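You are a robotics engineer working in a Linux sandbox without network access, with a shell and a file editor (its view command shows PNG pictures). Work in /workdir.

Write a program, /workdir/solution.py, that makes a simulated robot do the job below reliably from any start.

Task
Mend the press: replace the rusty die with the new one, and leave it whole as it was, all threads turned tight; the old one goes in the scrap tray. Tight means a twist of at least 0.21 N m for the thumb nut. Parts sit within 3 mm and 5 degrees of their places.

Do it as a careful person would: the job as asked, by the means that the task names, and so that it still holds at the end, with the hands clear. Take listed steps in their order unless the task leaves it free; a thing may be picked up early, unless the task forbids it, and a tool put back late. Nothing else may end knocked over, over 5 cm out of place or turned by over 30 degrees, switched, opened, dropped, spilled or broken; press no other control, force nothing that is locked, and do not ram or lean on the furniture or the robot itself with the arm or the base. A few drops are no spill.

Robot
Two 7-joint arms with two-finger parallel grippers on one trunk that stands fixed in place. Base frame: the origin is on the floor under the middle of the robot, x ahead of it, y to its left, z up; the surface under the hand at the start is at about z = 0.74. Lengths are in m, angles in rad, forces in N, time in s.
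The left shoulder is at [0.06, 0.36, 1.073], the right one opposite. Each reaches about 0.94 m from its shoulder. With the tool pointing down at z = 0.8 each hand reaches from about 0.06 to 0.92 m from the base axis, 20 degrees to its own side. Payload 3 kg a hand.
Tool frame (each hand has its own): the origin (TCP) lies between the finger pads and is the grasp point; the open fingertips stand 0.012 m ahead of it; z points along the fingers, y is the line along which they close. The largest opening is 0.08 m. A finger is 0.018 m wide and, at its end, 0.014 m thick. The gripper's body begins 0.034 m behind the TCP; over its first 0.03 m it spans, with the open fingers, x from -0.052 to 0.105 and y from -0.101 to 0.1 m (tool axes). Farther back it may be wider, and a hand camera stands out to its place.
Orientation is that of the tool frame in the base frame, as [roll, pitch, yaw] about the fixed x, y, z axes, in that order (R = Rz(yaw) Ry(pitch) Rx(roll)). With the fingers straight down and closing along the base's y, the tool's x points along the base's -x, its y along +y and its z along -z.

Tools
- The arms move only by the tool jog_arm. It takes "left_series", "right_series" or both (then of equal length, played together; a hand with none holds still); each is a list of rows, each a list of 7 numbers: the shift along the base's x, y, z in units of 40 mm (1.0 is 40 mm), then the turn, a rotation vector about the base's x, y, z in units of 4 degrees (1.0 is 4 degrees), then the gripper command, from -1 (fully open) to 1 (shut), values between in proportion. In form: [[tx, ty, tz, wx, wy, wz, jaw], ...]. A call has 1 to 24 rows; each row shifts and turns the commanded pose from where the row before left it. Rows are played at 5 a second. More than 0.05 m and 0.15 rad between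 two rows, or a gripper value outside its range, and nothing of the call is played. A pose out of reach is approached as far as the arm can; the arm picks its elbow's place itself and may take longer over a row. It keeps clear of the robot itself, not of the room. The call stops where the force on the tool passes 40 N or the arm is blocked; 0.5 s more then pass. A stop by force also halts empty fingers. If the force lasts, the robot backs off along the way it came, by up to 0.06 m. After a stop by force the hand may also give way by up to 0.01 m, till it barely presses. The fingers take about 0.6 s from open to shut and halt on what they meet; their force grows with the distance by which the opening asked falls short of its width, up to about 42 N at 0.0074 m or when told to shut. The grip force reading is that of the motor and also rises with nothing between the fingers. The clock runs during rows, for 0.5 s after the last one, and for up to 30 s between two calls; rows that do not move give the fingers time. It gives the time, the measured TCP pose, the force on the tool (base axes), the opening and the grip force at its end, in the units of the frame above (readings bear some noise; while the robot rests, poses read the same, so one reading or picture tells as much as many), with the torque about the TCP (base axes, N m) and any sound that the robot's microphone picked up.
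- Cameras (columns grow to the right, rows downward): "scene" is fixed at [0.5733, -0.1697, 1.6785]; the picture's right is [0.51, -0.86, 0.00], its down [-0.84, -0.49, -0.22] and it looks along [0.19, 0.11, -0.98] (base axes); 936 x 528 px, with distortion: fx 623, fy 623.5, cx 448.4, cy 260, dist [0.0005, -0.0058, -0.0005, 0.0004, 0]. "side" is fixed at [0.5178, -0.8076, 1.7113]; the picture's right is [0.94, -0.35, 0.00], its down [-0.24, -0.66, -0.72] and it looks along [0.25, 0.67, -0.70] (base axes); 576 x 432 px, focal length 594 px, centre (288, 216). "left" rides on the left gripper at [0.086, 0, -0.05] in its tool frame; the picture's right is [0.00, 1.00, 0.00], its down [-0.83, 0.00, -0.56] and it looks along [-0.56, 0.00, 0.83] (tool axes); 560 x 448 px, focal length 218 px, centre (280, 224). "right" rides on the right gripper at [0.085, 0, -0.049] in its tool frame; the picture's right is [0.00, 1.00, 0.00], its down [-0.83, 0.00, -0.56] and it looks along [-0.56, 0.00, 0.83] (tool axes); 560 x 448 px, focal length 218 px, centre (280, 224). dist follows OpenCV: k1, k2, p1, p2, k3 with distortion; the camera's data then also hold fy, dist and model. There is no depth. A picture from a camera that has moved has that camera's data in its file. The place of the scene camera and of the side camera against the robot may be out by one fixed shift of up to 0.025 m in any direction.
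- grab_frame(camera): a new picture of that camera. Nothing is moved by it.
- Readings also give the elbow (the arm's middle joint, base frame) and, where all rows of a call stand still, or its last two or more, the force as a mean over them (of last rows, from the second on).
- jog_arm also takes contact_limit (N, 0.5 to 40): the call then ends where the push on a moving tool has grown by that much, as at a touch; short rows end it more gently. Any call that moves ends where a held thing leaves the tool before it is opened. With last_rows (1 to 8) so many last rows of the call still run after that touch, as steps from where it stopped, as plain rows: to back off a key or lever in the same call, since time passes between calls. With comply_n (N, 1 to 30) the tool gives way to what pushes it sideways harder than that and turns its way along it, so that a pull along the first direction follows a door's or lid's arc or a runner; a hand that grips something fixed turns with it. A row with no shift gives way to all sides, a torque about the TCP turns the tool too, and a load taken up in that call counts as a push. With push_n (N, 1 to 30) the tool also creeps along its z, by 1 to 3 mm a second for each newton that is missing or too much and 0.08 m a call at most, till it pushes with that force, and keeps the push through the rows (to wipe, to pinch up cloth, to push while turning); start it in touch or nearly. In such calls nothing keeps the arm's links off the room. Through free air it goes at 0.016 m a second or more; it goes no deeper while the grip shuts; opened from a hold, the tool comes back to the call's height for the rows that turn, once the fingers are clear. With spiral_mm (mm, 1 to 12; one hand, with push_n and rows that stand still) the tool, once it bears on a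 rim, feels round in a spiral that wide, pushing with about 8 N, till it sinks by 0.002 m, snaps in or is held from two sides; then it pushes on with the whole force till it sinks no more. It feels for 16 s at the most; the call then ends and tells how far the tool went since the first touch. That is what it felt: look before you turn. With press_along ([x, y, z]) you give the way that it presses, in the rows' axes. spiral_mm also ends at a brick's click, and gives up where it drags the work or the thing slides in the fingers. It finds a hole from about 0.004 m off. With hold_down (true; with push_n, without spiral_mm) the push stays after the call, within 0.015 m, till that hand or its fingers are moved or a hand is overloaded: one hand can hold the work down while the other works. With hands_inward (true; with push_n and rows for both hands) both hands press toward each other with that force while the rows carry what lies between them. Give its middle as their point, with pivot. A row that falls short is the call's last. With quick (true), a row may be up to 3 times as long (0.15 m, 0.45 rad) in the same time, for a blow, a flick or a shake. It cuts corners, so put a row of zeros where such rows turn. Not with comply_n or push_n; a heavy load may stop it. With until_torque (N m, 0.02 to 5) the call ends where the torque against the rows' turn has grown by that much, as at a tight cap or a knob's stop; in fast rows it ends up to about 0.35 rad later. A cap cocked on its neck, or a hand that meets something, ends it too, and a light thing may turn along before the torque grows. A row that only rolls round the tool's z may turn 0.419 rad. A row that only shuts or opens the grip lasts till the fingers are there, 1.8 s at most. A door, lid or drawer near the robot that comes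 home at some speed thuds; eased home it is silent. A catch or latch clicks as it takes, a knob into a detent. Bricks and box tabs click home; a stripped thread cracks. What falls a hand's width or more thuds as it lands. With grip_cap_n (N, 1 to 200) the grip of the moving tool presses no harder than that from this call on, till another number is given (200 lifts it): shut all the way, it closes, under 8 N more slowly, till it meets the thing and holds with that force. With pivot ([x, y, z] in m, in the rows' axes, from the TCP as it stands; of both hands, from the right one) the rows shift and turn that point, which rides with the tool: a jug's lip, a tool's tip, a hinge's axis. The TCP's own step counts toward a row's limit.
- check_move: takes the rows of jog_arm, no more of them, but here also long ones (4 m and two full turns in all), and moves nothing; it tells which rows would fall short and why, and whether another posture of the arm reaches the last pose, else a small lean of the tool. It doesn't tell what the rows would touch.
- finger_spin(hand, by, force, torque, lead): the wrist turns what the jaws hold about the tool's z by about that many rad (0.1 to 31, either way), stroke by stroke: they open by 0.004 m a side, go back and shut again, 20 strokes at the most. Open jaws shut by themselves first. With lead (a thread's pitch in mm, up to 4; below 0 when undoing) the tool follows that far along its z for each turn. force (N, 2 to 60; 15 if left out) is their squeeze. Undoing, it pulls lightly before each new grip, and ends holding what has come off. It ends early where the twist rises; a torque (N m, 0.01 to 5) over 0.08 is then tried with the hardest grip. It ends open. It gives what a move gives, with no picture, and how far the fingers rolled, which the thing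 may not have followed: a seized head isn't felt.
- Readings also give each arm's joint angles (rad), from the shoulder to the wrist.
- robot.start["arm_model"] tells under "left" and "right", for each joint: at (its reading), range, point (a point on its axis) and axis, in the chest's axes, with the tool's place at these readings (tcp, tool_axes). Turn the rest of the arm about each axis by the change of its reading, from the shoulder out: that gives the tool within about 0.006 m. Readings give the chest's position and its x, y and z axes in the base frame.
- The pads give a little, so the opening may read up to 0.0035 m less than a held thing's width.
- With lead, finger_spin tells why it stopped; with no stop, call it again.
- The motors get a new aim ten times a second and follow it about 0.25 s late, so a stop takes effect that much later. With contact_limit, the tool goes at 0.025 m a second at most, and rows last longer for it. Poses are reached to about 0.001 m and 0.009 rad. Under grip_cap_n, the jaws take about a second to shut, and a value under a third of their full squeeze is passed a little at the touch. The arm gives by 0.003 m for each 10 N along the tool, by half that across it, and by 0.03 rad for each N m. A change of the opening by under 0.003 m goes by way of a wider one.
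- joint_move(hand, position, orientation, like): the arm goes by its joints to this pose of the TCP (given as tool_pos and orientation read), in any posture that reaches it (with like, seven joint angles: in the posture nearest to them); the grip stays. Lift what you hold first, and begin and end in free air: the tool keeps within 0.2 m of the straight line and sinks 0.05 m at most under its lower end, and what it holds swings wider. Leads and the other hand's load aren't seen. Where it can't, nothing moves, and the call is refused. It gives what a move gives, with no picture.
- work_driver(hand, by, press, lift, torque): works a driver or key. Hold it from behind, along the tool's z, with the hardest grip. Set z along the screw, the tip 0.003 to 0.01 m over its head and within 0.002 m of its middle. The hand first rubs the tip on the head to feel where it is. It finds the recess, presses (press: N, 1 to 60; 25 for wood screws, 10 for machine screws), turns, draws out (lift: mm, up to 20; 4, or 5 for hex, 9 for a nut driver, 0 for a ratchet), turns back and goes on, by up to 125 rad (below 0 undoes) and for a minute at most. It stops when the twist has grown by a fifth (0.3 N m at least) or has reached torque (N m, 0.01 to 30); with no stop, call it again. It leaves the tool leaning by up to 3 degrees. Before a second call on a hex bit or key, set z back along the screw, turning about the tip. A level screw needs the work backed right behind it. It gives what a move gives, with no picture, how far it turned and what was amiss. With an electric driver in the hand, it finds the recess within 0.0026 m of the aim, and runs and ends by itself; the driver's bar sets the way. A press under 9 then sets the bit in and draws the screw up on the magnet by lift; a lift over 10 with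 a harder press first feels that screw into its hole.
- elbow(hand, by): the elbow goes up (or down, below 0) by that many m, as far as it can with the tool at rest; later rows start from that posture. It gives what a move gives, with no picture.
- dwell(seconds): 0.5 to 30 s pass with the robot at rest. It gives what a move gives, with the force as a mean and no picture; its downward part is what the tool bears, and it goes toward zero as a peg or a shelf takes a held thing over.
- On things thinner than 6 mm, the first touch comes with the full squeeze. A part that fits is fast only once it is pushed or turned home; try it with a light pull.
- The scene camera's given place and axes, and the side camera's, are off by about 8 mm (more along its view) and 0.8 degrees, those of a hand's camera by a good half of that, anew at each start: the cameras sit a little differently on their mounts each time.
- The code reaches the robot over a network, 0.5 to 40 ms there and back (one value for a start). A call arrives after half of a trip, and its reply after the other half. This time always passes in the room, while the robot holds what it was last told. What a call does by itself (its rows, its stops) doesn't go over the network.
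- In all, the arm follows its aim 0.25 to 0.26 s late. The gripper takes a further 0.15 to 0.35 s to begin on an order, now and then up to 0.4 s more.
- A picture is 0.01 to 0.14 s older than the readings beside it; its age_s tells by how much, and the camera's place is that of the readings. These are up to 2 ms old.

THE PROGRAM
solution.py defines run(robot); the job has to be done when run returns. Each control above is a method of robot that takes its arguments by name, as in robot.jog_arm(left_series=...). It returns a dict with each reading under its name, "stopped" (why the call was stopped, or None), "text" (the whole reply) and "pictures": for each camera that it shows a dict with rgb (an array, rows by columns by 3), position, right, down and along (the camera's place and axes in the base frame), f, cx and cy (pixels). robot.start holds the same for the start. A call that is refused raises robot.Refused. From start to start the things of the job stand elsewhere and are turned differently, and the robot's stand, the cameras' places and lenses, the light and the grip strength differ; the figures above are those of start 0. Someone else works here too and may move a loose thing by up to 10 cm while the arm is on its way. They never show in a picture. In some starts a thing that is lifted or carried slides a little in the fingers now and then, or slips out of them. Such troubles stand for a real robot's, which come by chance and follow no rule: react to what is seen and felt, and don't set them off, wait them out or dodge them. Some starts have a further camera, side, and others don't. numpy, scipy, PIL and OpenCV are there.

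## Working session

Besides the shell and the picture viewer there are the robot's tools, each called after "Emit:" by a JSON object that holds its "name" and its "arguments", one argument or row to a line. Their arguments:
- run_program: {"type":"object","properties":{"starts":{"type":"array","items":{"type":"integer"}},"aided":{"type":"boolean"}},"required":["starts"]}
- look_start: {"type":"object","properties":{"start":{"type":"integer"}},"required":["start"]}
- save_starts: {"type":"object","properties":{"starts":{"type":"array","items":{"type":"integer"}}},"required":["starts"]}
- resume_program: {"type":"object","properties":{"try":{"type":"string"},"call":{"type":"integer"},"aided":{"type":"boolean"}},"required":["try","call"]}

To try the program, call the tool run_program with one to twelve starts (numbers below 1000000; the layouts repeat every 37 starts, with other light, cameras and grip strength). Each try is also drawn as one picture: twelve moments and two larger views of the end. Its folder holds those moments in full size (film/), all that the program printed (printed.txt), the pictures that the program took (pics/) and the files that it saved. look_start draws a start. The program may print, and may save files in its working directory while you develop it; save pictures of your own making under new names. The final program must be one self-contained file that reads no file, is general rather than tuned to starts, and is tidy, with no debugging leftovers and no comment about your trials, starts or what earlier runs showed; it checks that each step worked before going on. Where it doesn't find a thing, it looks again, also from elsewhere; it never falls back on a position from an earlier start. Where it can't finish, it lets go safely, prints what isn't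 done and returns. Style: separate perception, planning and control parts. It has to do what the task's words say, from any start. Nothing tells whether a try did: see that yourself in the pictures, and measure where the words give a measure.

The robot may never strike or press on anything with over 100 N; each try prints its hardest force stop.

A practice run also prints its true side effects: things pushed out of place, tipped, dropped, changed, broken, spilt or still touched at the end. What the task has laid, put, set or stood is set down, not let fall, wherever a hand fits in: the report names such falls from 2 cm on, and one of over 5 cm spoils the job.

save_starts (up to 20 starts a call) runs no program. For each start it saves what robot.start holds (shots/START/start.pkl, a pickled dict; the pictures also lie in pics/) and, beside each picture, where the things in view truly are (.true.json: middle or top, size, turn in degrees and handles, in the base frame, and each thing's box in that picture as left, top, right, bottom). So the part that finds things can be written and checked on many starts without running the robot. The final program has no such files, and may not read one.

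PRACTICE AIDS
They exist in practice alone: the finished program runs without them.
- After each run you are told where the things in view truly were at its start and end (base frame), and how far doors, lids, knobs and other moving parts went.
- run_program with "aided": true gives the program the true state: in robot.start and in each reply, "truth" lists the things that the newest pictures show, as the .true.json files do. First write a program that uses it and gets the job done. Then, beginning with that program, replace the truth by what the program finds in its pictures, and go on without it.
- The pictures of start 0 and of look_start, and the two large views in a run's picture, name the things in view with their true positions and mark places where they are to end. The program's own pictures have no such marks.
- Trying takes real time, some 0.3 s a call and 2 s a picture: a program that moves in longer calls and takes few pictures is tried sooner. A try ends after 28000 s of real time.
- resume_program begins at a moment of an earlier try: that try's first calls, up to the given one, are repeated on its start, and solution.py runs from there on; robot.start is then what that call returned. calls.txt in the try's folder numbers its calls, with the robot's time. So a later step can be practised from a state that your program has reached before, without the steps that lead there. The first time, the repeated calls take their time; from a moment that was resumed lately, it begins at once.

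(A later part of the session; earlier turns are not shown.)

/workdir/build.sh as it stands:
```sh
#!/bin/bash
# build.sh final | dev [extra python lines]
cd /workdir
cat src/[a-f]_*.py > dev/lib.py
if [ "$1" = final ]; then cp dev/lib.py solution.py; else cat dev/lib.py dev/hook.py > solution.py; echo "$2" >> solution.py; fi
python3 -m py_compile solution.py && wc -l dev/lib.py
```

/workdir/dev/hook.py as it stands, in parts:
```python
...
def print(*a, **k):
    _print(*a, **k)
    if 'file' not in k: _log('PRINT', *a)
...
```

View /workdir/dev/m1004.png

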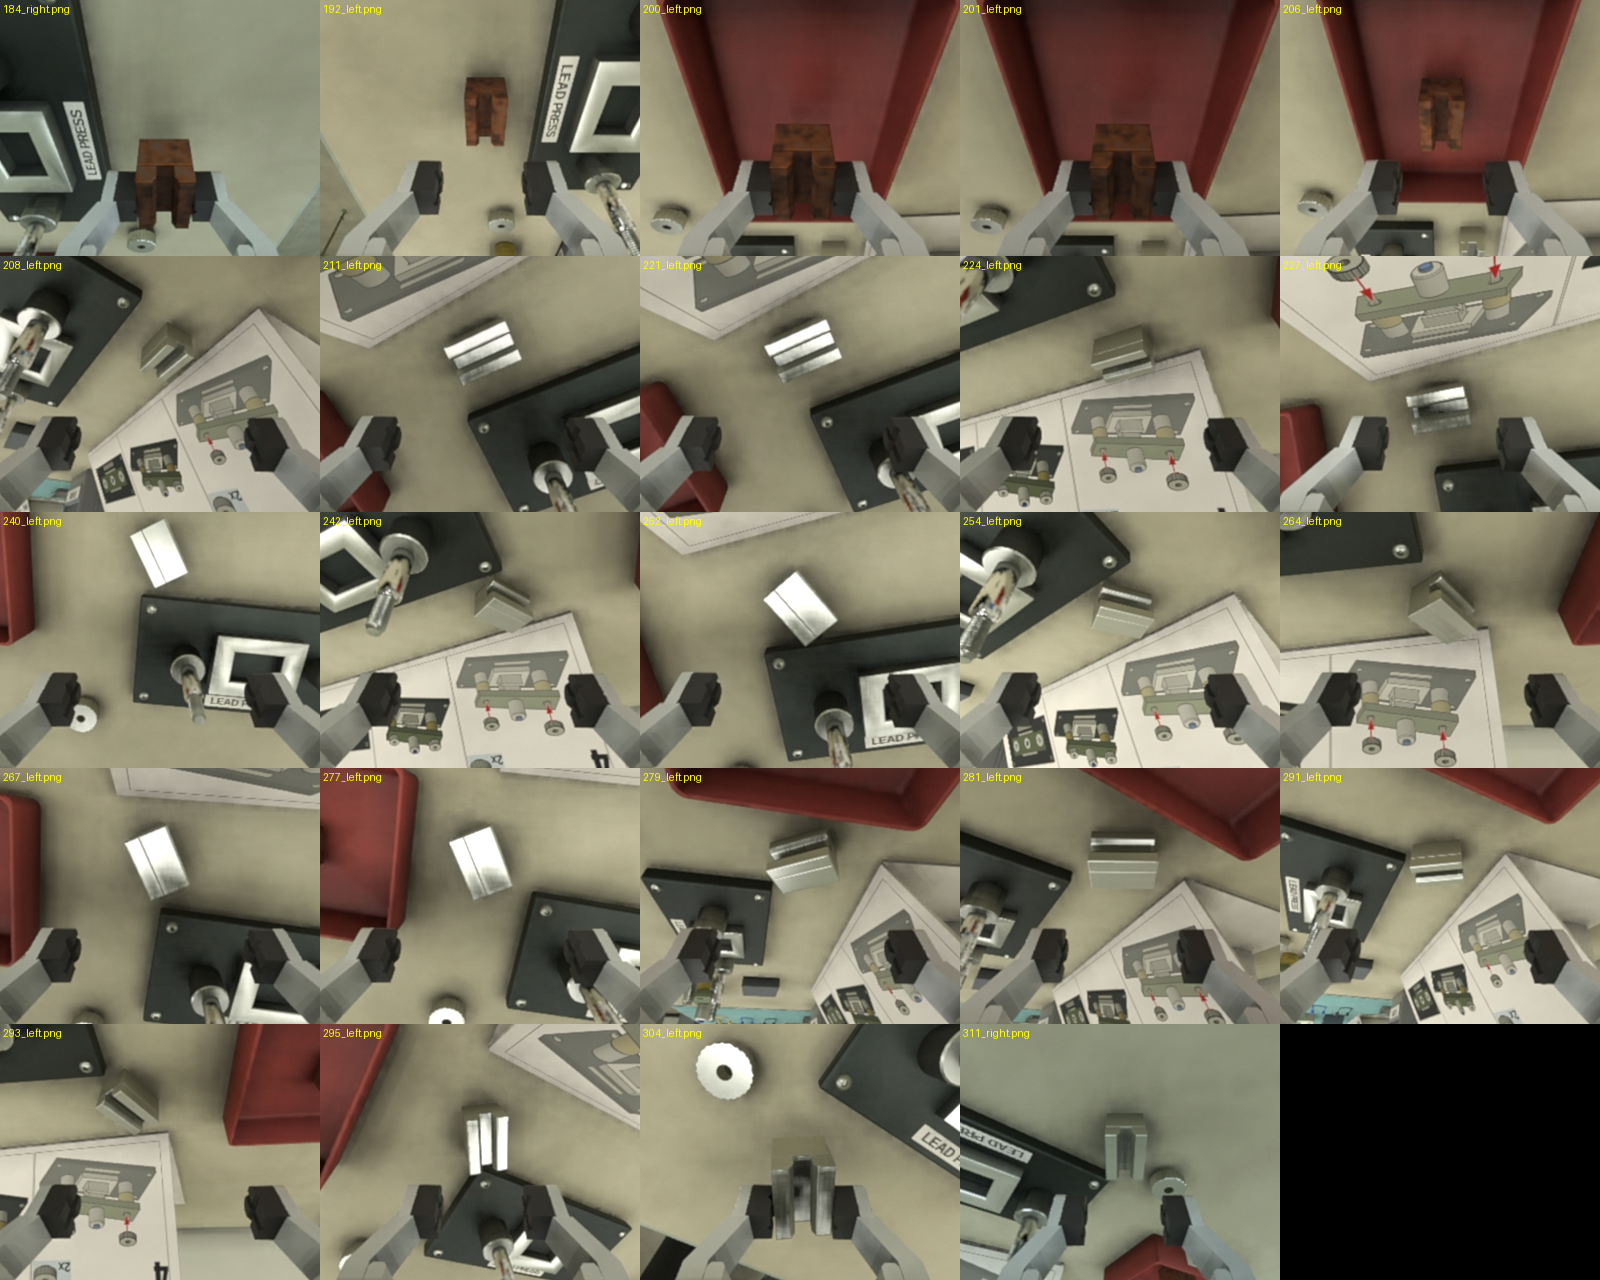

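```bash
cd /workdir && ./build.sh final && cmp solution.py dev/final_v2.py && echo same
```

```text
2129 dev/lib.py
same
```

Emit:
{"name": "run_program", "arguments": {
  "starts": [1012,1013,1014,1015,1016,1017,1018,1019,1020,1021,1022,1023]
}}

```text
start 1012: the program ran to its end; ended at 717 s after 381 calls; force stops 0; side effects: none; picture: runs/048_start1012/film.png
truly, at the start (base frame, m): new die middle [0.859, -0.068, 0.753], turned -164.0 degrees; punch bridge middle [0.768, 0.035, 0.807], turned -90.0 degrees; thumb nut middle [0.768, 0.093, 0.815], turned -90.0 degrees; thumb nut middle [0.768, -0.023, 0.815], turned -90.0 degrees; rusty die middle [0.768, 0.035, 0.765], turned -90.0 degrees; former scrap top [0.828, 0.305, 0.744], turned -90.0 degrees; scrap tray middle [0.828, 0.305, 0.756], turned -90.0 degrees; kitting block middle [0.818, -0.215, 0.749], turned -90.0 degrees
truly, at the end (base frame, m): new die middle [0.768, 0.035, 0.765], turned 90.0 degrees; punch bridge middle [0.768, 0.035, 0.807], turned -90.0 degrees; thumb nut middle [0.768, 0.093, 0.815], turned -43.0 degrees; thumb nut middle [0.768, -0.023, 0.815], turned -114.0 degrees; rusty die middle [0.826, 0.305, 0.757], turned -90.0 degrees; former scrap top [0.828, 0.305, 0.744], turned -90.0 degrees; scrap tray middle [0.828, 0.305, 0.756], turned -90.0 degrees
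Trouble: the bridge slipped out of the fingers.
Trouble: the rusty die slipped out of the fingers.
Done: the new die is in, both nuts are tight, and the rusty die is in the scrap tray.

start 1013: the program ran to its end; ended at 681 s after 381 calls; force stops 0; side effects: none; picture: runs/048_start1013/film.png
truly, at the start (base frame, m): new die middle [0.829, -0.144, 0.753], turned -166.0 degrees; punch bridge middle [0.768, -0.015, 0.807], turned -90.0 degrees; thumb nut middle [0.768, 0.043, 0.815], turned -90.0 degrees; thumb nut middle [0.768, -0.073, 0.815], turned -90.0 degrees; rusty die middle [0.768, -0.015, 0.765], turned -90.0 degrees; former scrap top [0.828, 0.255, 0.744], turned -90.0 degrees; kitting block middle [0.818, -0.265, 0.749], turned -90.0 degrees
truly, at the end (base frame, m): new die middle [0.768, -0.015, 0.765], turned -90.0 degrees; punch bridge middle [0.768, -0.015, 0.807], turned -90.0 degrees; thumb nut middle [0.768, 0.043, 0.815], turned -72.0 degrees; thumb nut middle [0.768, -0.073, 0.815], turned -54.0 degrees; rusty die middle [0.828, 0.255, 0.757], turned -130.0 degrees; former scrap top [0.828, 0.255, 0.744], turned -90.0 degrees
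Trouble: the bridge slipped out of the fingers.
Done: the new die is in, both nuts are tight, and the rusty die is in the scrap tray.

start 1014: the program ran to its end; ended at 671 s after 365 calls; force stops 0; side effects: none; picture: runs/048_start1014/film.png
truly, at the start (base frame, m): new die middle [0.883, -0.303, 0.753], turned -46.0 degrees; punch bridge middle [0.768, -0.015, 0.807], turned -90.0 degrees; thumb nut middle [0.768, 0.043, 0.815], turned -90.0 degrees; thumb nut middle [0.768, -0.073, 0.815], turned -90.0 degrees; rusty die middle [0.768, -0.015, 0.765], turned -90.0 degrees; former scrap top [0.828, 0.255, 0.744], turned -90.0 degrees; scrap tray middle [0.828, 0.255, 0.756], turned -90.0 degrees
truly, at the end (base frame, m): new die middle [0.768, -0.015, 0.765], turned -90.0 degrees; punch bridge middle [0.768, -0.015, 0.807], turned -90.0 degrees; thumb nut middle [0.768, 0.043, 0.815], turned -92.0 degrees; thumb nut middle [0.768, -0.073, 0.815], turned -121.0 degrees; rusty die middle [0.828, 0.256, 0.757], turned -90.0 degrees; former scrap top [0.828, 0.255, 0.744], turned -90.0 degrees
Done: the new die is in, both nuts are tight, and the rusty die is in the scrap tray.

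start 1015: the program ran to its end; ended at 624 s after 346 calls; force stops 0; side effects: none; picture: runs/048_start1015/film.png
truly, at the start (base frame, m): new die middle [0.773, -0.344, 0.753], turned -4.0 degrees; punch bridge middle [0.768, -0.015, 0.807], turned -90.0 degrees; thumb nut middle [0.768, 0.043, 0.815], turned -90.0 degrees; thumb nut middle [0.768, -0.073, 0.815], turned -90.0 degrees; rusty die middle [0.768, -0.015, 0.765], turned -90.0 degrees; former scrap top [0.828, 0.255, 0.744], turned -90.0 degrees; scrap tray middle [0.828, 0.255, 0.756], turned -90.0 degrees
truly, at the end (base frame, m): new die middle [0.768, -0.015, 0.765], turned 90.0 degrees; punch bridge middle [0.768, -0.016, 0.807], turned -90.0 degrees; thumb nut middle [0.768, 0.043, 0.815], turned -40.0 degrees; thumb nut middle [0.768, -0.073, 0.815], turned -33.0 degrees; rusty die middle [0.828, 0.255, 0.757], turned -90.0 degrees; former scrap top [0.828, 0.255, 0.744], turned -90.0 degrees
Done: the new die is in, both nuts are tight, and the rusty die is in the scrap tray.

start 1016: the program ran to its end; ended at 660 s after 376 calls; force stops 0; side effects: none; picture: runs/048_start1016/film.png
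truly, at the start (base frame, m): new die middle [0.685, 0.025, 0.753], turned 45.0 degrees; punch bridge middle [0.768, -0.015, 0.807], turned -90.0 degrees; thumb nut middle [0.768, 0.043, 0.815], turned -90.0 degrees; thumb nut middle [0.768, -0.073, 0.815], turned -90.0 degrees; rusty die middle [0.768, -0.015, 0.765], turned -90.0 degrees; former scrap top [0.828, 0.255, 0.744], turned -90.0 degrees; scrap tray middle [0.828, 0.255, 0.756], turned -90.0 degrees; kitting block middle [0.818, -0.265, 0.749], turned -90.0 degrees
truly, at the end (base frame, m): punch bridge middle [0.768, -0.015, 0.807], turned -90.0 degrees; thumb nut middle [0.768, 0.043, 0.815], turned -40.0 degrees; thumb nut middle [0.768, -0.073, 0.815], turned -71.0 degrees; rusty die middle [0.828, 0.255, 0.757], turned -130.0 degrees; former scrap top [0.828, 0.255, 0.744], turned -90.0 degrees
Done: the new die is in, both nuts are tight, and the rusty die is in the scrap tray.

start 1017: the program ran to its end; ended at 650 s after 367 calls; force stops 0; side effects: none; picture: runs/048_start1017/film.png
truly, at the start (base frame, m): new die middle [0.727, -0.187, 0.753], turned -5.0 degrees; punch bridge middle [0.768, -0.015, 0.807], turned -90.0 degrees; thumb nut middle [0.768, 0.043, 0.815], turned -90.0 degrees; thumb nut middle [0.768, -0.073, 0.815], turned -90.0 degrees; rusty die middle [0.768, -0.015, 0.765], turned -90.0 degrees; former scrap top [0.828, 0.255, 0.744], turned -90.0 degrees
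truly, at the end (base frame, m): new die middle [0.768, -0.016, 0.765], turned 90.0 degrees; punch bridge middle [0.768, -0.015, 0.807], turned -90.0 degrees; thumb nut middle [0.768, 0.043, 0.815], turned -64.0 degrees; thumb nut middle [0.768, -0.073, 0.815], turned -19.0 degrees; rusty die middle [0.828, 0.254, 0.757], turned -90.0 degrees; former scrap top [0.828, 0.255, 0.744], turned -90.0 degrees
Done: the new die is in, both nuts are tight, and the rusty die is in the scrap tray.

start 1018: the program ran to its end; ended at 661 s after 371 calls; force stops 0; side effects: none; picture: runs/048_start1018/film.png
truly, at the start (base frame, m): new die middle [0.699, -0.208, 0.753], turned -165.0 degrees; punch bridge middle [0.768, -0.015, 0.807], turned -90.0 degrees; thumb nut middle [0.768, 0.043, 0.815], turned -90.0 degrees; thumb nut middle [0.768, -0.073, 0.815], turned -90.0 degrees; rusty die middle [0.768, -0.015, 0.765], turned -90.0 degrees; former scrap top [0.828, 0.255, 0.744], turned -90.0 degrees; kitting block middle [0.818, -0.265, 0.749], turned -90.0 degrees
truly, at the end (base frame, m): punch bridge middle [0.768, -0.015, 0.807], turned -90.0 degrees; thumb nut middle [0.768, 0.043, 0.815], turned -96.0 degrees; thumb nut middle [0.768, -0.073, 0.815], turned -141.0 degrees; rusty die middle [0.828, 0.255, 0.757], turned -90.0 degrees; former scrap top [0.828, 0.255, 0.744], turned -90.0 degrees
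Trouble: the left thumb nut is not where it was.
Done: the new die is in, both nuts are tight, and the rusty die is in the scrap tray.

start 1019: the program ran to its end; ended at 879 s after 496 calls; force stops 0; side effects: none; picture: runs/048_start1019/film.png
truly, at the start (base frame, m): new die middle [0.725, -0.204, 0.753], turned -14.0 degrees; punch bridge middle [0.768, -0.015, 0.807], turned -90.0 degrees; thumb nut middle [0.768, 0.043, 0.815], turned -90.0 degrees; thumb nut middle [0.768, -0.073, 0.815], turned -90.0 degrees; rusty die middle [0.768, -0.015, 0.765], turned -90.0 degrees; former scrap top [0.828, 0.255, 0.744], turned -90.0 degrees; scrap tray middle [0.828, 0.255, 0.756], turned -90.0 degrees
truly, at the end (base frame, m): new die middle [0.768, -0.015, 0.765], turned 90.0 degrees; punch bridge middle [0.768, -0.015, 0.807], turned -90.0 degrees; thumb nut middle [0.768, 0.043, 0.815], turned -35.0 degrees; thumb nut middle [0.768, -0.073, 0.815], turned -155.0 degrees; rusty die middle [0.827, 0.255, 0.757], turned -90.0 degrees; former scrap top [0.828, 0.255, 0.744], turned -90.0 degrees
Trouble: the left thumb nut slipped out of the fingers.
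Trouble: the left thumb nut slipped out of the fingers.
Trouble: the left thumb nut slipped out of the fingers.
Done: the new die is in, both nuts are tight, and the rusty die is in the scrap tray.

start 1020: the program ran to its end; ended at 633 s after 362 calls; force stops 0; side effects: none; picture: runs/048_start1020/film.png
truly, at the start (base frame, m): new die middle [0.691, -0.169, 0.753], turned 145.0 degrees; punch bridge middle [0.768, -0.115, 0.807], turned -90.0 degrees; thumb nut middle [0.768, -0.057, 0.815], turned -90.0 degrees; thumb nut middle [0.768, -0.173, 0.815], turned -90.0 degrees; rusty die middle [0.768, -0.115, 0.765], turned -90.0 degrees; former scrap top [0.828, 0.155, 0.744], turned -90.0 degrees; scrap tray middle [0.828, 0.155, 0.756], turned -90.0 degrees
truly, at the end (base frame, m): new die middle [0.768, -0.115, 0.765], turned 90.0 degrees; punch bridge middle [0.768, -0.115, 0.807], turned -90.0 degrees; thumb nut middle [0.768, -0.057, 0.815], turned -101.0 degrees; thumb nut middle [0.768, -0.173, 0.815], turned -52.0 degrees; rusty die middle [0.827, 0.156, 0.757], turned -130.0 degrees; former scrap top [0.828, 0.155, 0.744], turned -90.0 degrees; kitting block middle [0.818, -0.365, 0.749], turned -90.0 degrees
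Done: the new die is in, both nuts are tight, and the rusty die is in the scrap tray.

start 1021: the program ran to its end; ended at 687 s after 377 calls; force stops 0; side effects: none; picture: runs/048_start1021/film.png
truly, at the start (base frame, m): new die middle [0.9, -0.315, 0.753], turned -160.0 degrees; punch bridge middle [0.768, -0.015, 0.807], turned -90.0 degrees; thumb nut middle [0.768, 0.043, 0.815], turned -90.0 degrees; thumb nut middle [0.768, -0.073, 0.815], turned -90.0 degrees; rusty die middle [0.768, -0.015, 0.765], turned -90.0 degrees; former scrap top [0.828, 0.255, 0.744], turned -90.0 degrees; scrap tray middle [0.828, 0.255, 0.756], turned -90.0 degrees; kitting block middle [0.818, -0.265, 0.749], turned -90.0 degrees
truly, at the end (base frame, m): new die middle [0.768, -0.016, 0.765], turned -90.0 degrees; punch bridge middle [0.768, -0.015, 0.807], turned -90.0 degrees; thumb nut middle [0.768, 0.043, 0.815], turned -53.0 degrees; thumb nut middle [0.768, -0.073, 0.815], turned -94.0 degrees; rusty die middle [0.826, 0.257, 0.757], turned -91.0 degrees; former scrap top [0.828, 0.255, 0.744], turned -90.0 degrees
Trouble: the rusty die is not where it was.
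Done: the new die is in, both nuts are tight, and the rusty die is in the scrap tray.

start 1022: the program ran to its end; ended at 673 s after 363 calls; force stops 0; side effects: none; picture: runs/048_start1022/film.png
truly, at the start (base frame, m): new die middle [0.753, -0.173, 0.753], turned -145.0 degrees; punch bridge middle [0.768, -0.015, 0.807], turned -90.0 degrees; thumb nut middle [0.768, 0.043, 0.815], turned -90.0 degrees; thumb nut middle [0.768, -0.073, 0.815], turned -90.0 degrees; rusty die middle [0.768, -0.015, 0.765], turned -90.0 degrees; former scrap top [0.828, 0.255, 0.744], turned -90.0 degrees; scrap tray middle [0.828, 0.255, 0.756], turned -90.0 degrees; kitting block middle [0.818, -0.265, 0.749], turned -90.0 degrees
truly, at the end (base frame, m): new die middle [0.768, -0.016, 0.765], turned -90.0 degrees; punch bridge middle [0.768, -0.015, 0.807], turned -90.0 degrees; thumb nut middle [0.768, 0.043, 0.815], turned -65.0 degrees; thumb nut middle [0.768, -0.073, 0.815], turned -99.0 degrees; rusty die middle [0.826, 0.256, 0.757], turned -102.0 degrees; former scrap top [0.828, 0.255, 0.744], turned -90.0 degrees
Trouble: the rusty die slipped out of the fingers.
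Done: the new die is in, both nuts are tight, and the rusty die is in the scrap tray.

start 1023: the program ran to its end; ended at 670 s after 316 calls; force stops 0; side effects: former nut1 on the floor; picture: runs/048_start1023/film.png
truly, at the start (base frame, m): new die middle [0.841, -0.222, 0.753], turned -4.0 degrees; punch bridge middle [0.768, -0.215, 0.807], turned -90.0 degrees; thumb nut middle [0.768, -0.157, 0.815], turned -90.0 degrees; thumb nut middle [0.768, -0.273, 0.815], turned -90.0 degrees; rusty die middle [0.768, -0.215, 0.765], turned -90.0 degrees; former scrap top [0.828, 0.055, 0.744], turned -90.0 degrees; scrap tray middle [0.828, 0.055, 0.756], turned -90.0 degrees
truly, at the end (base frame, m): new die middle [0.768, -0.215, 0.765], turned 90.0 degrees; punch bridge middle [0.768, -0.215, 0.807], turned -90.0 degrees; thumb nut middle [0.707, -0.03, 0.747], turned -83.0 degrees; rusty die middle [0.81, 0.055, 0.757], turned -10.0 degrees; former scrap top [0.828, 0.055, 0.744], turned -90.0 degrees; kitting block middle [0.818, -0.465, 0.749], turned -90.0 degrees
Trouble: the right thumb nut slipped out of the fingers.
Stopped: the right thumb nut is not to be seen. Not done: screw the right thumb nut on tight; screw the left thumb nut on tight.
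```

View /workdir/runs/048_start1023/film.png

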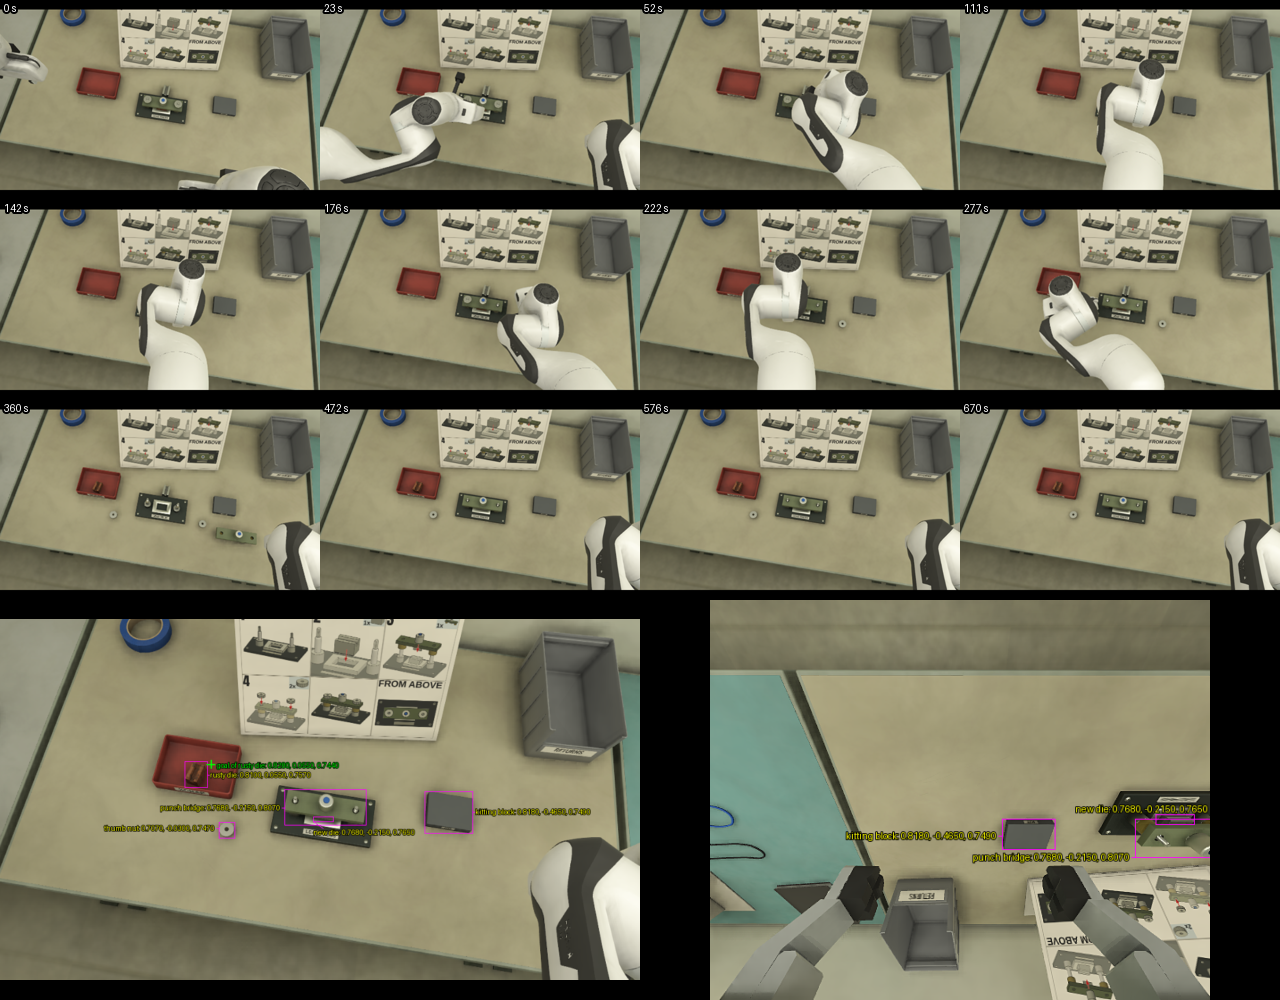

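```bash
cd /workdir && ls runs/048_start1023/pics/*.png | xargs -n1 basename | tr '\n' ' '; echo; sed -n 225,275p runs/048_start1023/calls.txt | tr '\n' ';'; python3 - <<'E'
from PIL import Image, ImageDraw
import glob
im=Image.new('RGB',(1440,720))
for r,s in enumerate((1016,1018)):
    fs=sorted(glob.glob(f'runs/048_start{s}/pics/*.png'))
    print(s,[f.split('/')[-1] for f in fs[-16:]])
E
```

```text
000_left.png 000_right.png 000_scene.png 000_side.png 003_left.png 007_right.png 010_scene.png 011_side.png 015_left.png 018_left.png 020_left.png 022_left.png 028_right.png 030_right.png 033_right.png 035_right.png 096_right.png 155_right.png 168_right.png 181_right.png 188_left.png 190_left.png 193_left.png 199_left.png 200_left.png 206_left.png 210_right.png 212_right.png 214_right.png 221_right.png 227_right.png 229_right.png 236_right.png 243_right.png 245_right.png 256_right.png 258_right.png 260_right.png 263_right.png 266_right.png 269_left.png 272_right.png 274_scene.png 275_side.png 277_right.png 279_right.png 283_left.png 285_left.png 287_left.png 290_right.png 292_right.png 294_right.png 297_right.png 299_right.png 301_right.png 304_right.png 306_right.png 308_right.png 311_right.png 314_left.png 317_right.png 319_scene.png 320_side.png 322_right.png 325_right.png 327_right.png 329_right.png 331_right.png 334_right.png 336_right.png 339_left.png 342_right.png 344_scene.png 345_side.png 347_right.png 350_right.png 353_left.png 355_left.png 
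225 439.6 s grab_frame;226 445.0 s jog_arm;227 445.9 s jog_arm;228 446.0 s grab_frame;229 448.8 s jog_arm;230 448.8 s grab_frame;231 457.5 s jog_arm;232 461.1 s jog_arm;233 461.1 s grab_frame;234 464.8 s jog_arm;235 468.4 s jog_arm;236 468.4 s grab_frame;237 472.2 s jog_arm;238 472.2 s grab_frame;239 472.3 s grab_frame;240 482.9 s jog_arm;241 482.9 s grab_frame;242 486.1 s jog_arm;243 486.1 s grab_frame;244 493.9 s jog_arm;245 498.3 s jog_arm;246 498.3 s grab_frame;247 500.3 s jog_arm;248 500.4 s grab_frame;249 502.2 s jog_arm;250 502.2 s grab_frame;251 511.6 s jog_arm;252 516.1 s jog_arm;253 516.1 s grab_frame;254 520.1 s jog_arm;255 520.1 s grab_frame;256 523.4 s jog_arm;257 523.4 s grab_frame;258 525.0 s jog_arm;259 525.0 s grab_frame;260 526.6 s jog_arm;261 526.6 s grab_frame;262 537.1 s jog_arm;263 537.1 s grab_frame;264 542.6 s jog_arm;265 543.7 s jog_arm;266 543.8 s grab_frame;267 549.3 s jog_arm;268 549.3 s grab_frame;269 552.2 s jog_arm;270 552.2 s grab_frame;271 554.8 s jog_arm;272 554.9 s grab_frame;273 564.8 s jog_arm;274 567.6 s jog_arm;275 567.6 s grab_frame;1016 ['221_left.png', '223_left.png', '225_left.png', '227_left.png', '231_right.png', '239_right.png', '248_right.png', '250_right.png', '259_right.png', '268_right.png', '270_right.png', '280_right.png', '344_right.png', '348_left.png', '356_left.png', '419_left.png']
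1018 ['230_right.png', '232_right.png', '241_right.png', '248_right.png', '250_right.png', '260_right.png', '321_right.png', '324_left.png', '327_left.png', '329_left.png', '332_left.png', '334_left.png', '336_left.png', '338_left.png', '345_left.png', '415_left.png']
```

```bash
cd /workdir && python3 - <<'E'
from PIL import Image, ImageDraw
import glob
sets={1016:['248_right','268_right','344_right','419_left'],1018:['230_right','248_right','321_right','415_left'],1023:['243_right','245_right','256_right','258_right']}
im=Image.new('RGB',(4*400,3*330))
for r,(s,ns) in enumerate(sets.items()):
    for c,n in enumerate(ns):
        a=Image.open(f'runs/048_start{s}/pics/{n}.png').convert('RGB'); w,h=a.size
        a=a.crop((w//2-200,h//2-150,w//2+200,h//2+180)); ImageDraw.Draw(a).text((3,3),f'{s} {n}',fill=(255,255,0))
        im.paste(a,(400*c,330*r))
im.save('dev/m1016.png')
E
sed -n 208,226p runs/048_start1023/calls.txt | tr '\n' ';'
```

```text
208 413.6 s jog_arm;209 413.6 s grab_frame;210 415.9 s jog_arm;211 415.9 s grab_frame;212 416.9 s jog_arm;213 418.8 s jog_arm;214 419.8 s jog_arm;215 421.8 s jog_arm;216 423.2 s jog_arm;217 425.9 s jog_arm;218 427.3 s jog_arm;219 428.8 s jog_arm;220 430.8 s jog_arm;221 430.8 s grab_frame;222 434.0 s jog_arm;223 434.0 s grab_frame;224 439.5 s jog_arm;225 439.6 s grab_frame;226 445.0 s jog_arm;
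```

View /workdir/dev/m1016.png

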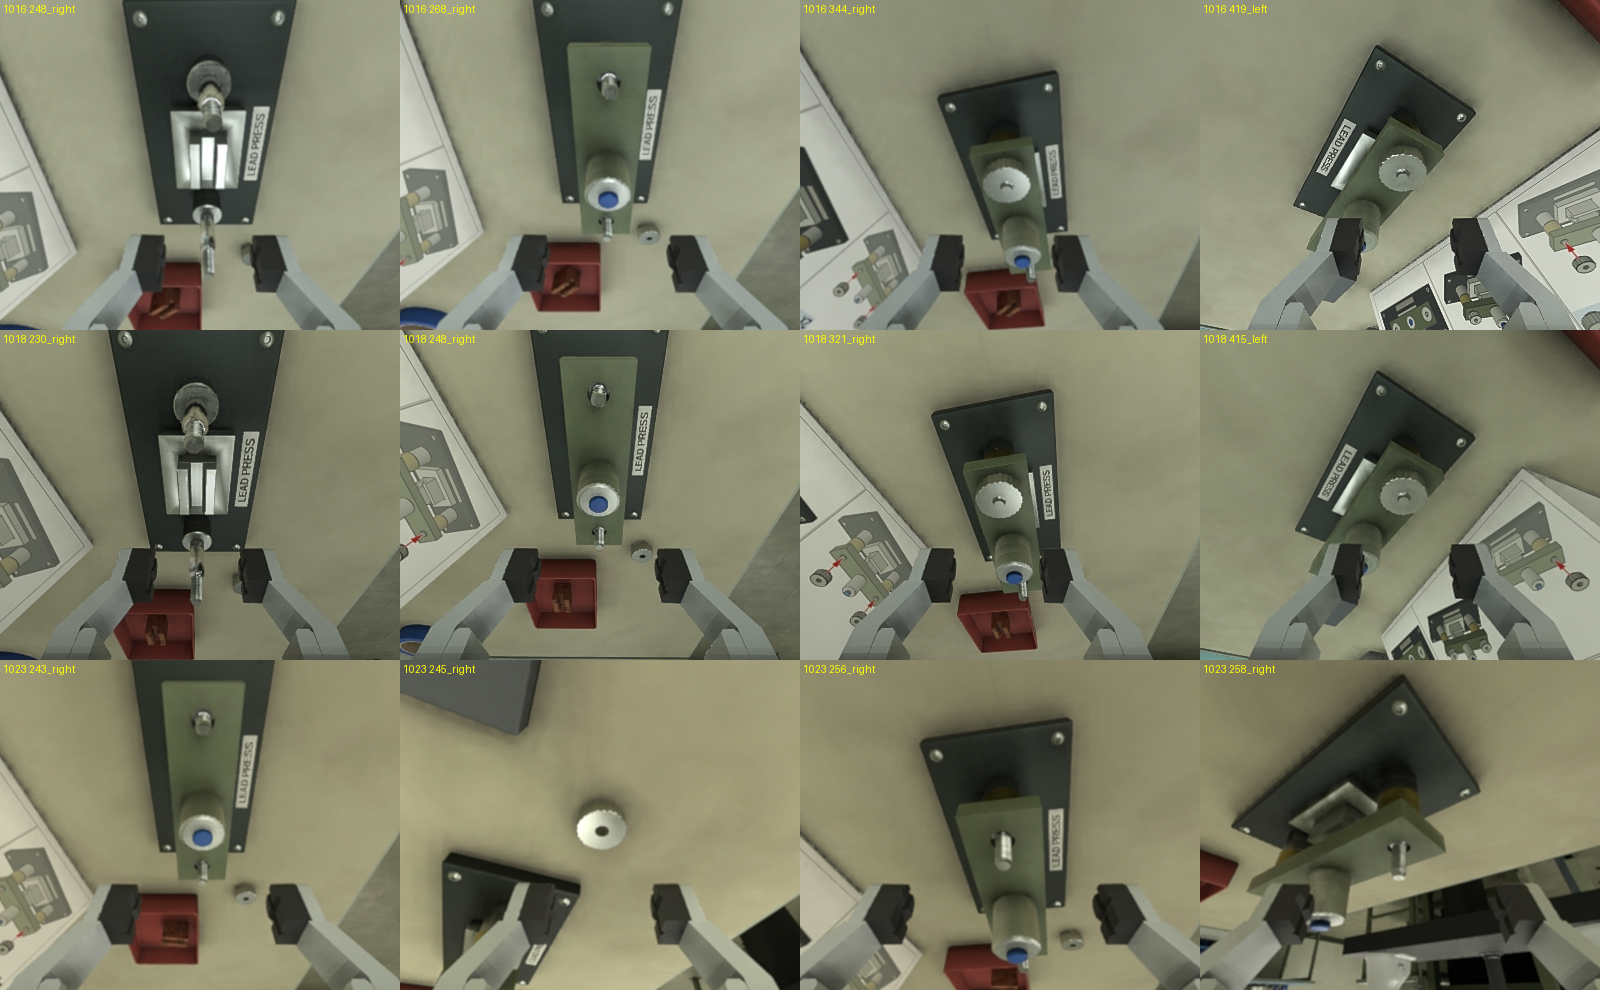

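Emit:
{"name": "run_program", "arguments": {
  "starts": [1024,1025,1026,1027,1028,1029,1030,1031,1032,1033,1034,1035]
}}

```text
start 1024: the program ran to its end; ended at 692 s after 362 calls; force stops 0; side effects: none; picture: runs/049_start1024/film.png
truly, at the start (base frame, m): new die middle [0.851, 0.02, 0.753], turned -92.0 degrees; punch bridge middle [0.768, -0.015, 0.807], turned -90.0 degrees; thumb nut middle [0.768, 0.043, 0.815], turned -90.0 degrees; thumb nut middle [0.768, -0.073, 0.815], turned -90.0 degrees; rusty die middle [0.768, -0.015, 0.765], turned -90.0 degrees; former scrap top [0.828, 0.255, 0.744], turned -90.0 degrees; scrap tray middle [0.828, 0.255, 0.756], turned -90.0 degrees; kitting block middle [0.818, -0.265, 0.749], turned -90.0 degrees
truly, at the end (base frame, m): new die middle [0.768, -0.016, 0.765], turned -90.0 degrees; punch bridge middle [0.768, -0.016, 0.807], turned -90.0 degrees; thumb nut middle [0.768, 0.043, 0.815], turned -78.0 degrees; thumb nut middle [0.768, -0.073, 0.815], turned -53.0 degrees; rusty die middle [0.828, 0.255, 0.757], turned -50.0 degrees; former scrap top [0.828, 0.255, 0.744], turned -90.0 degrees
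Trouble: the bridge slipped out of the fingers.
Done: the new die is in, both nuts are tight, and the rusty die is in the scrap tray.

start 1025: the program ran to its end; ended at 661 s after 351 calls; force stops 0; side effects: none; picture: runs/049_start1025/film.png
truly, at the start (base frame, m): new die middle [0.675, 0.032, 0.753], turned -33.0 degrees; punch bridge middle [0.768, -0.015, 0.807], turned -90.0 degrees; thumb nut middle [0.768, 0.043, 0.815], turned -90.0 degrees; thumb nut middle [0.768, -0.073, 0.815], turned -90.0 degrees; rusty die middle [0.768, -0.015, 0.765], turned -90.0 degrees; former scrap top [0.828, 0.255, 0.744], turned -90.0 degrees; scrap tray middle [0.828, 0.255, 0.756], turned -90.0 degrees
truly, at the end (base frame, m): punch bridge middle [0.768, -0.015, 0.807], turned -90.0 degrees; thumb nut middle [0.768, 0.043, 0.815], turned -39.0 degrees; thumb nut middle [0.768, -0.073, 0.815], turned -92.0 degrees; rusty die middle [0.825, 0.255, 0.757], turned -50.0 degrees; former scrap top [0.828, 0.255, 0.744], turned -90.0 degrees
Trouble: the new die is not where it was.
Done: the new die is in, both nuts are tight, and the rusty die is in the scrap tray.

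start 1026: the program ran to its end; ended at 654 s after 369 calls; force stops 0; side effects: none; picture: runs/049_start1026/film.png
truly, at the start (base frame, m): new die middle [0.676, -0.101, 0.753], turned -151.0 degrees; punch bridge middle [0.768, -0.015, 0.807], turned -90.0 degrees; thumb nut middle [0.768, 0.043, 0.815], turned -90.0 degrees; thumb nut middle [0.768, -0.073, 0.815], turned -90.0 degrees; rusty die middle [0.768, -0.015, 0.765], turned -90.0 degrees; former scrap top [0.828, 0.255, 0.744], turned -90.0 degrees; kitting block middle [0.818, -0.265, 0.749], turned -90.0 degrees; scrap tray middle [0.828, 0.255, 0.756], turned -90.0 degrees
truly, at the end (base frame, m): new die middle [0.768, -0.015, 0.765], turned -90.0 degrees; punch bridge middle [0.768, -0.015, 0.807], turned -90.0 degrees; thumb nut middle [0.768, 0.043, 0.815], turned -78.0 degrees; thumb nut middle [0.768, -0.073, 0.815], turned -105.0 degrees; rusty die middle [0.828, 0.255, 0.757], turned -90.0 degrees; former scrap top [0.828, 0.255, 0.744], turned -90.0 degrees
Done: the new die is in, both nuts are tight, and the rusty die is in the scrap tray.

start 1027: the program ran to its end; ended at 706 s after 401 calls; force stops 0; side effects: none; picture: runs/049_start1027/film.png
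truly, at the start (base frame, m): new die middle [0.878, -0.184, 0.753], turned 57.0 degrees; punch bridge middle [0.768, -0.015, 0.807], turned -90.0 degrees; thumb nut middle [0.768, 0.043, 0.815], turned -90.0 degrees; thumb nut middle [0.768, -0.073, 0.815], turned -90.0 degrees; rusty die middle [0.768, -0.015, 0.765], turned -90.0 degrees; former scrap top [0.828, 0.255, 0.744], turned -90.0 degrees; kitting block middle [0.818, -0.265, 0.749], turned -90.0 degrees; scrap tray middle [0.828, 0.255, 0.756], turned -90.0 degrees
truly, at the end (base frame, m): new die middle [0.768, -0.015, 0.765], turned 90.0 degrees; punch bridge middle [0.768, -0.015, 0.807], turned -90.0 degrees; thumb nut middle [0.768, 0.043, 0.815], turned -124.0 degrees; thumb nut middle [0.768, -0.073, 0.815], turned -125.0 degrees; rusty die middle [0.828, 0.256, 0.757], turned -131.0 degrees; former scrap top [0.828, 0.255, 0.744], turned -90.0 degrees
Done: the new die is in, both nuts are tight, and the rusty die is in the scrap tray.

start 1028: the program ran to its end; ended at 688 s after 376 calls; force stops 0; side effects: none; picture: runs/049_start1028/film.png
truly, at the start (base frame, m): new die middle [0.885, -0.254, 0.753], turned 46.0 degrees; punch bridge middle [0.768, -0.015, 0.807], turned -90.0 degrees; thumb nut middle [0.768, 0.043, 0.815], turned -90.0 degrees; thumb nut middle [0.768, -0.073, 0.815], turned -90.0 degrees; rusty die middle [0.768, -0.015, 0.765], turned -90.0 degrees; former scrap top [0.828, 0.255, 0.744], turned -90.0 degrees; kitting block middle [0.818, -0.265, 0.749], turned -90.0 degrees
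truly, at the end (base frame, m): punch bridge middle [0.768, -0.015, 0.807], turned -90.0 degrees; thumb nut middle [0.768, 0.043, 0.815], turned -59.0 degrees; thumb nut middle [0.768, -0.073, 0.815], turned -91.0 degrees; rusty die middle [0.822, 0.256, 0.757], turned 94.0 degrees; former scrap top [0.828, 0.255, 0.744], turned -90.0 degrees
Trouble: the rusty die slipped out of the fingers.
Done: the new die is in, both nuts are tight, and the rusty die is in the scrap tray.

start 1029: the program ran to its end; ended at 643 s after 361 calls; force stops 0; side effects: none; picture: runs/049_start1029/film.png
truly, at the start (base frame, m): new die middle [0.687, -0.126, 0.753], turned -118.0 degrees; punch bridge middle [0.768, -0.015, 0.807], turned -90.0 degrees; thumb nut middle [0.768, 0.043, 0.815], turned -90.0 degrees; thumb nut middle [0.768, -0.073, 0.815], turned -90.0 degrees; rusty die middle [0.768, -0.015, 0.765], turned -90.0 degrees; former scrap top [0.828, 0.255, 0.744], turned -90.0 degrees; scrap tray middle [0.828, 0.255, 0.756], turned -90.0 degrees; kitting block middle [0.818, -0.265, 0.749], turned -90.0 degrees
truly, at the end (base frame, m): new die middle [0.768, -0.015, 0.765], turned -90.0 degrees; punch bridge middle [0.768, -0.015, 0.807], turned -90.0 degrees; thumb nut middle [0.768, 0.043, 0.815], turned -44.0 degrees; thumb nut middle [0.768, -0.073, 0.815], turned -27.0 degrees; rusty die middle [0.827, 0.255, 0.757], turned -90.0 degrees; former scrap top [0.828, 0.255, 0.744], turned -90.0 degrees
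Done: the new die is in, both nuts are tight, and the rusty die is in the scrap tray.

start 1030: the program ran to its end; ended at 661 s after 374 calls; force stops 0; side effects: none; picture: runs/049_start1030/film.png
truly, at the start (base frame, m): new die middle [0.837, -0.037, 0.76], turned -35.0 degrees; punch bridge middle [0.768, -0.115, 0.807], turned -90.0 degrees; thumb nut middle [0.768, -0.057, 0.815], turned -90.0 degrees; thumb nut middle [0.768, -0.173, 0.815], turned -90.0 degrees; rusty die middle [0.768, -0.115, 0.765], turned -90.0 degrees; former scrap top [0.828, 0.155, 0.744], turned -90.0 degrees; kitting block middle [0.818, -0.365, 0.749], turned -90.0 degrees
truly, at the end (base frame, m): new die middle [0.768, -0.115, 0.765], turned -90.0 degrees; punch bridge middle [0.768, -0.115, 0.807], turned -90.0 degrees; thumb nut middle [0.768, -0.057, 0.815], turned -103.0 degrees; thumb nut middle [0.768, -0.173, 0.815], turned -91.0 degrees; rusty die middle [0.827, 0.157, 0.757], turned -130.0 degrees; former scrap top [0.828, 0.155, 0.744], turned -90.0 degrees; kitting block middle [0.818, -0.365, 0.749], turned -90.0 degrees
Done: the new die is in, both nuts are tight, and the rusty die is in the scrap tray.

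start 1031: the program ran to its end; ended at 651 s after 368 calls; force stops 0; side effects: none; picture: runs/049_start1031/film.png
truly, at the start (base frame, m): new die middle [0.703, -0.173, 0.753], turned -151.0 degrees; punch bridge middle [0.768, -0.015, 0.807], turned -90.0 degrees; thumb nut middle [0.768, 0.043, 0.815], turned -90.0 degrees; thumb nut middle [0.768, -0.073, 0.815], turned -90.0 degrees; rusty die middle [0.768, -0.015, 0.765], turned -90.0 degrees; former scrap top [0.828, 0.255, 0.744], turned -90.0 degrees; kitting block middle [0.818, -0.265, 0.749], turned -90.0 degrees; scrap tray middle [0.828, 0.255, 0.756], turned -90.0 degrees
truly, at the end (base frame, m): new die middle [0.768, -0.015, 0.765], turned -90.0 degrees; punch bridge middle [0.768, -0.015, 0.807], turned -90.0 degrees; thumb nut middle [0.768, 0.043, 0.815], turned -65.0 degrees; thumb nut middle [0.768, -0.073, 0.815], turned -165.0 degrees; rusty die middle [0.829, 0.255, 0.757], turned -90.0 degrees; former scrap top [0.828, 0.255, 0.744], turned -90.0 degrees
Done: the new die is in, both nuts are tight, and the rusty die is in the scrap tray.

start 1032: the program ran to its end; ended at 665 s after 390 calls; force stops 0; side effects: none; picture: runs/049_start1032/film.png
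truly, at the start (base frame, m): new die middle [0.861, -0.182, 0.753], turned 24.0 degrees; punch bridge middle [0.768, -0.065, 0.807], turned -90.0 degrees; thumb nut middle [0.768, -0.007, 0.815], turned -90.0 degrees; thumb nut middle [0.768, -0.123, 0.815], turned -90.0 degrees; rusty die middle [0.768, -0.065, 0.765], turned -90.0 degrees; former scrap top [0.828, 0.205, 0.744], turned -90.0 degrees; kitting block middle [0.818, -0.315, 0.749], turned -90.0 degrees; scrap tray middle [0.828, 0.205, 0.756], turned -90.0 degrees
truly, at the end (base frame, m): new die middle [0.768, -0.065, 0.765], turned 90.0 degrees; punch bridge middle [0.768, -0.065, 0.807], turned -90.0 degrees; thumb nut middle [0.768, -0.007, 0.815], turned -103.0 degrees; thumb nut middle [0.768, -0.123, 0.815], turned -29.0 degrees; rusty die middle [0.825, 0.204, 0.757], turned -11.0 degrees; former scrap top [0.828, 0.205, 0.744], turned -90.0 degrees; kitting block middle [0.818, -0.315, 0.749], turned -90.0 degrees
Trouble: the right thumb nut slipped out of the fingers.
Done: the new die is in, both nuts are tight, and the rusty die is in the scrap tray.

start 1033: the program ran to its end; ended at 652 s after 363 calls; force stops 0; side effects: none; picture: runs/049_start1033/film.png
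truly, at the start (base frame, m): new die middle [0.822, -0.147, 0.753], turned 159.0 degrees; punch bridge middle [0.768, -0.015, 0.807], turned -90.0 degrees; thumb nut middle [0.768, 0.043, 0.815], turned -90.0 degrees; thumb nut middle [0.768, -0.073, 0.815], turned -90.0 degrees; rusty die middle [0.768, -0.015, 0.765], turned -90.0 degrees; former scrap top [0.828, 0.255, 0.744], turned -90.0 degrees; scrap tray middle [0.828, 0.255, 0.756], turned -90.0 degrees; kitting block middle [0.818, -0.265, 0.749], turned -90.0 degrees
truly, at the end (base frame, m): new die middle [0.768, -0.015, 0.765], turned -90.0 degrees; punch bridge middle [0.768, -0.016, 0.807], turned -90.0 degrees; thumb nut middle [0.768, 0.043, 0.815], turned -41.0 degrees; thumb nut middle [0.768, -0.073, 0.815], turned -93.0 degrees; rusty die middle [0.825, 0.256, 0.757], turned -90.0 degrees; former scrap top [0.828, 0.255, 0.744], turned -90.0 degrees
Done: the new die is in, both nuts are tight, and the rusty die is in the scrap tray.

start 1034: the program ran to its end; ended at 662 s after 375 calls; force stops 0; side effects: none; picture: runs/049_start1034/film.png
truly, at the start (base frame, m): new die middle [0.825, -0.153, 0.771], turned 55.0 degrees; punch bridge middle [0.768, 0.035, 0.807], turned -90.0 degrees; thumb nut middle [0.768, 0.093, 0.815], turned -90.0 degrees; thumb nut middle [0.768, -0.023, 0.815], turned -90.0 degrees; rusty die middle [0.768, 0.035, 0.765], turned -90.0 degrees; former scrap top [0.828, 0.305, 0.744], turned -90.0 degrees; scrap tray middle [0.828, 0.305, 0.756], turned -90.0 degrees; kitting block middle [0.849, -0.117, 0.749], turned -73.0 degrees
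truly, at the end (base frame, m): new die middle [0.768, 0.034, 0.765], turned -90.0 degrees; punch bridge middle [0.768, 0.035, 0.807], turned -90.0 degrees; thumb nut middle [0.768, 0.093, 0.815], turned -40.0 degrees; thumb nut middle [0.768, -0.023, 0.815], turned -104.0 degrees; rusty die middle [0.827, 0.305, 0.757], turned -90.0 degrees; former scrap top [0.828, 0.305, 0.744], turned -90.0 degrees; scrap tray middle [0.828, 0.305, 0.756], turned -90.0 degrees
Done: the new die is in, both nuts are tight, and the rusty die is in the scrap tray.

start 1035: the program ran to its end; ended at 812 s after 412 calls; force stops 0; side effects: none; picture: runs/049_start1035/film.png
truly, at the start (base frame, m): new die middle [0.809, -0.07, 0.753], turned 4.0 degrees; punch bridge middle [0.768, 0.085, 0.807], turned -90.0 degrees; thumb nut middle [0.768, 0.143, 0.815], turned -90.0 degrees; thumb nut middle [0.768, 0.027, 0.815], turned -90.0 degrees; rusty die middle [0.768, 0.085, 0.765], turned -90.0 degrees; former scrap top [0.828, 0.355, 0.744], turned -90.0 degrees; kitting block middle [0.818, -0.165, 0.749], turned -90.0 degrees; scrap tray middle [0.828, 0.355, 0.756], turned -90.0 degrees
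truly, at the end (base frame, m): new die middle [0.768, 0.085, 0.765], turned -90.0 degrees; punch bridge middle [0.768, 0.084, 0.807], turned -90.0 degrees; thumb nut middle [0.768, 0.143, 0.815], turned -114.0 degrees; thumb nut middle [0.768, 0.027, 0.815], turned -146.0 degrees; rusty die middle [0.831, 0.354, 0.757], turned -90.0 degrees; former scrap top [0.828, 0.355, 0.744], turned -90.0 degrees; scrap tray middle [0.828, 0.355, 0.756], turned -90.0 degrees
Trouble: the bridge slipped out of the fingers.
Trouble: the bridge lay where no hand could take it.
Trouble: the left thumb nut is not where it was.
Done: the new die is in, both nuts are tight, and the rusty die is in the scrap tray.
```

```bash
cd /workdir && for s in 1025 1028; do ls runs/049_start$s/pics/*.png | xargs -n1 basename | tr '\n' ' ' | cut -d' ' -f17-; echo; done; python3 - <<'E'
from PIL import Image, ImageDraw
import glob
im=Image.new('RGB',(8*200,6*180))
for r,s in enumerate((1025,1028)):
    fs=sorted(glob.glob(f'runs/049_start{s}/pics/*.png'))[-24:]
    for c,f in enumerate(fs):
        a=Image.open(f).convert('RGB'); w,h=a.size
        a=a.crop((w//2-150,h//2-110,w//2+150,h//2+160)).resize((200,180)); ImageDraw.Draw(a).text((3,3),f'{s} {f.split("/")[-1]}',fill=(255,255,0))
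        im.paste(a,(200*(c%8),180*(3*r+c//8)))
im.save('dev/m1025.png')
E
```

```text
092_right.png 153_left.png 166_right.png 180_right.png 188_left.png 196_left.png 197_left.png 202_left.png 204_left.png 206_left.png 210_right.png 214_left.png 216_left.png 219_left.png 221_left.png 223_left.png 227_right.png 234_right.png 240_right.png 243_right.png 249_right.png 254_right.png 256_right.png 264_right.png 324_right.png 328_left.png 335_left.png 393_left.png 

090_right.png 152_left.png 166_right.png 184_right.png 186_right.png 189_right.png 191_right.png 193_right.png 197_left.png 207_left.png 208_left.png 214_left.png 216_left.png 218_left.png 222_right.png 224_right.png 226_right.png 234_right.png 240_right.png 251_right.png 258_right.png 260_right.png 270_right.png 276_right.png 278_right.png 285_right.png 350_right.png 353_left.png 360_left.png 420_left.png 
```

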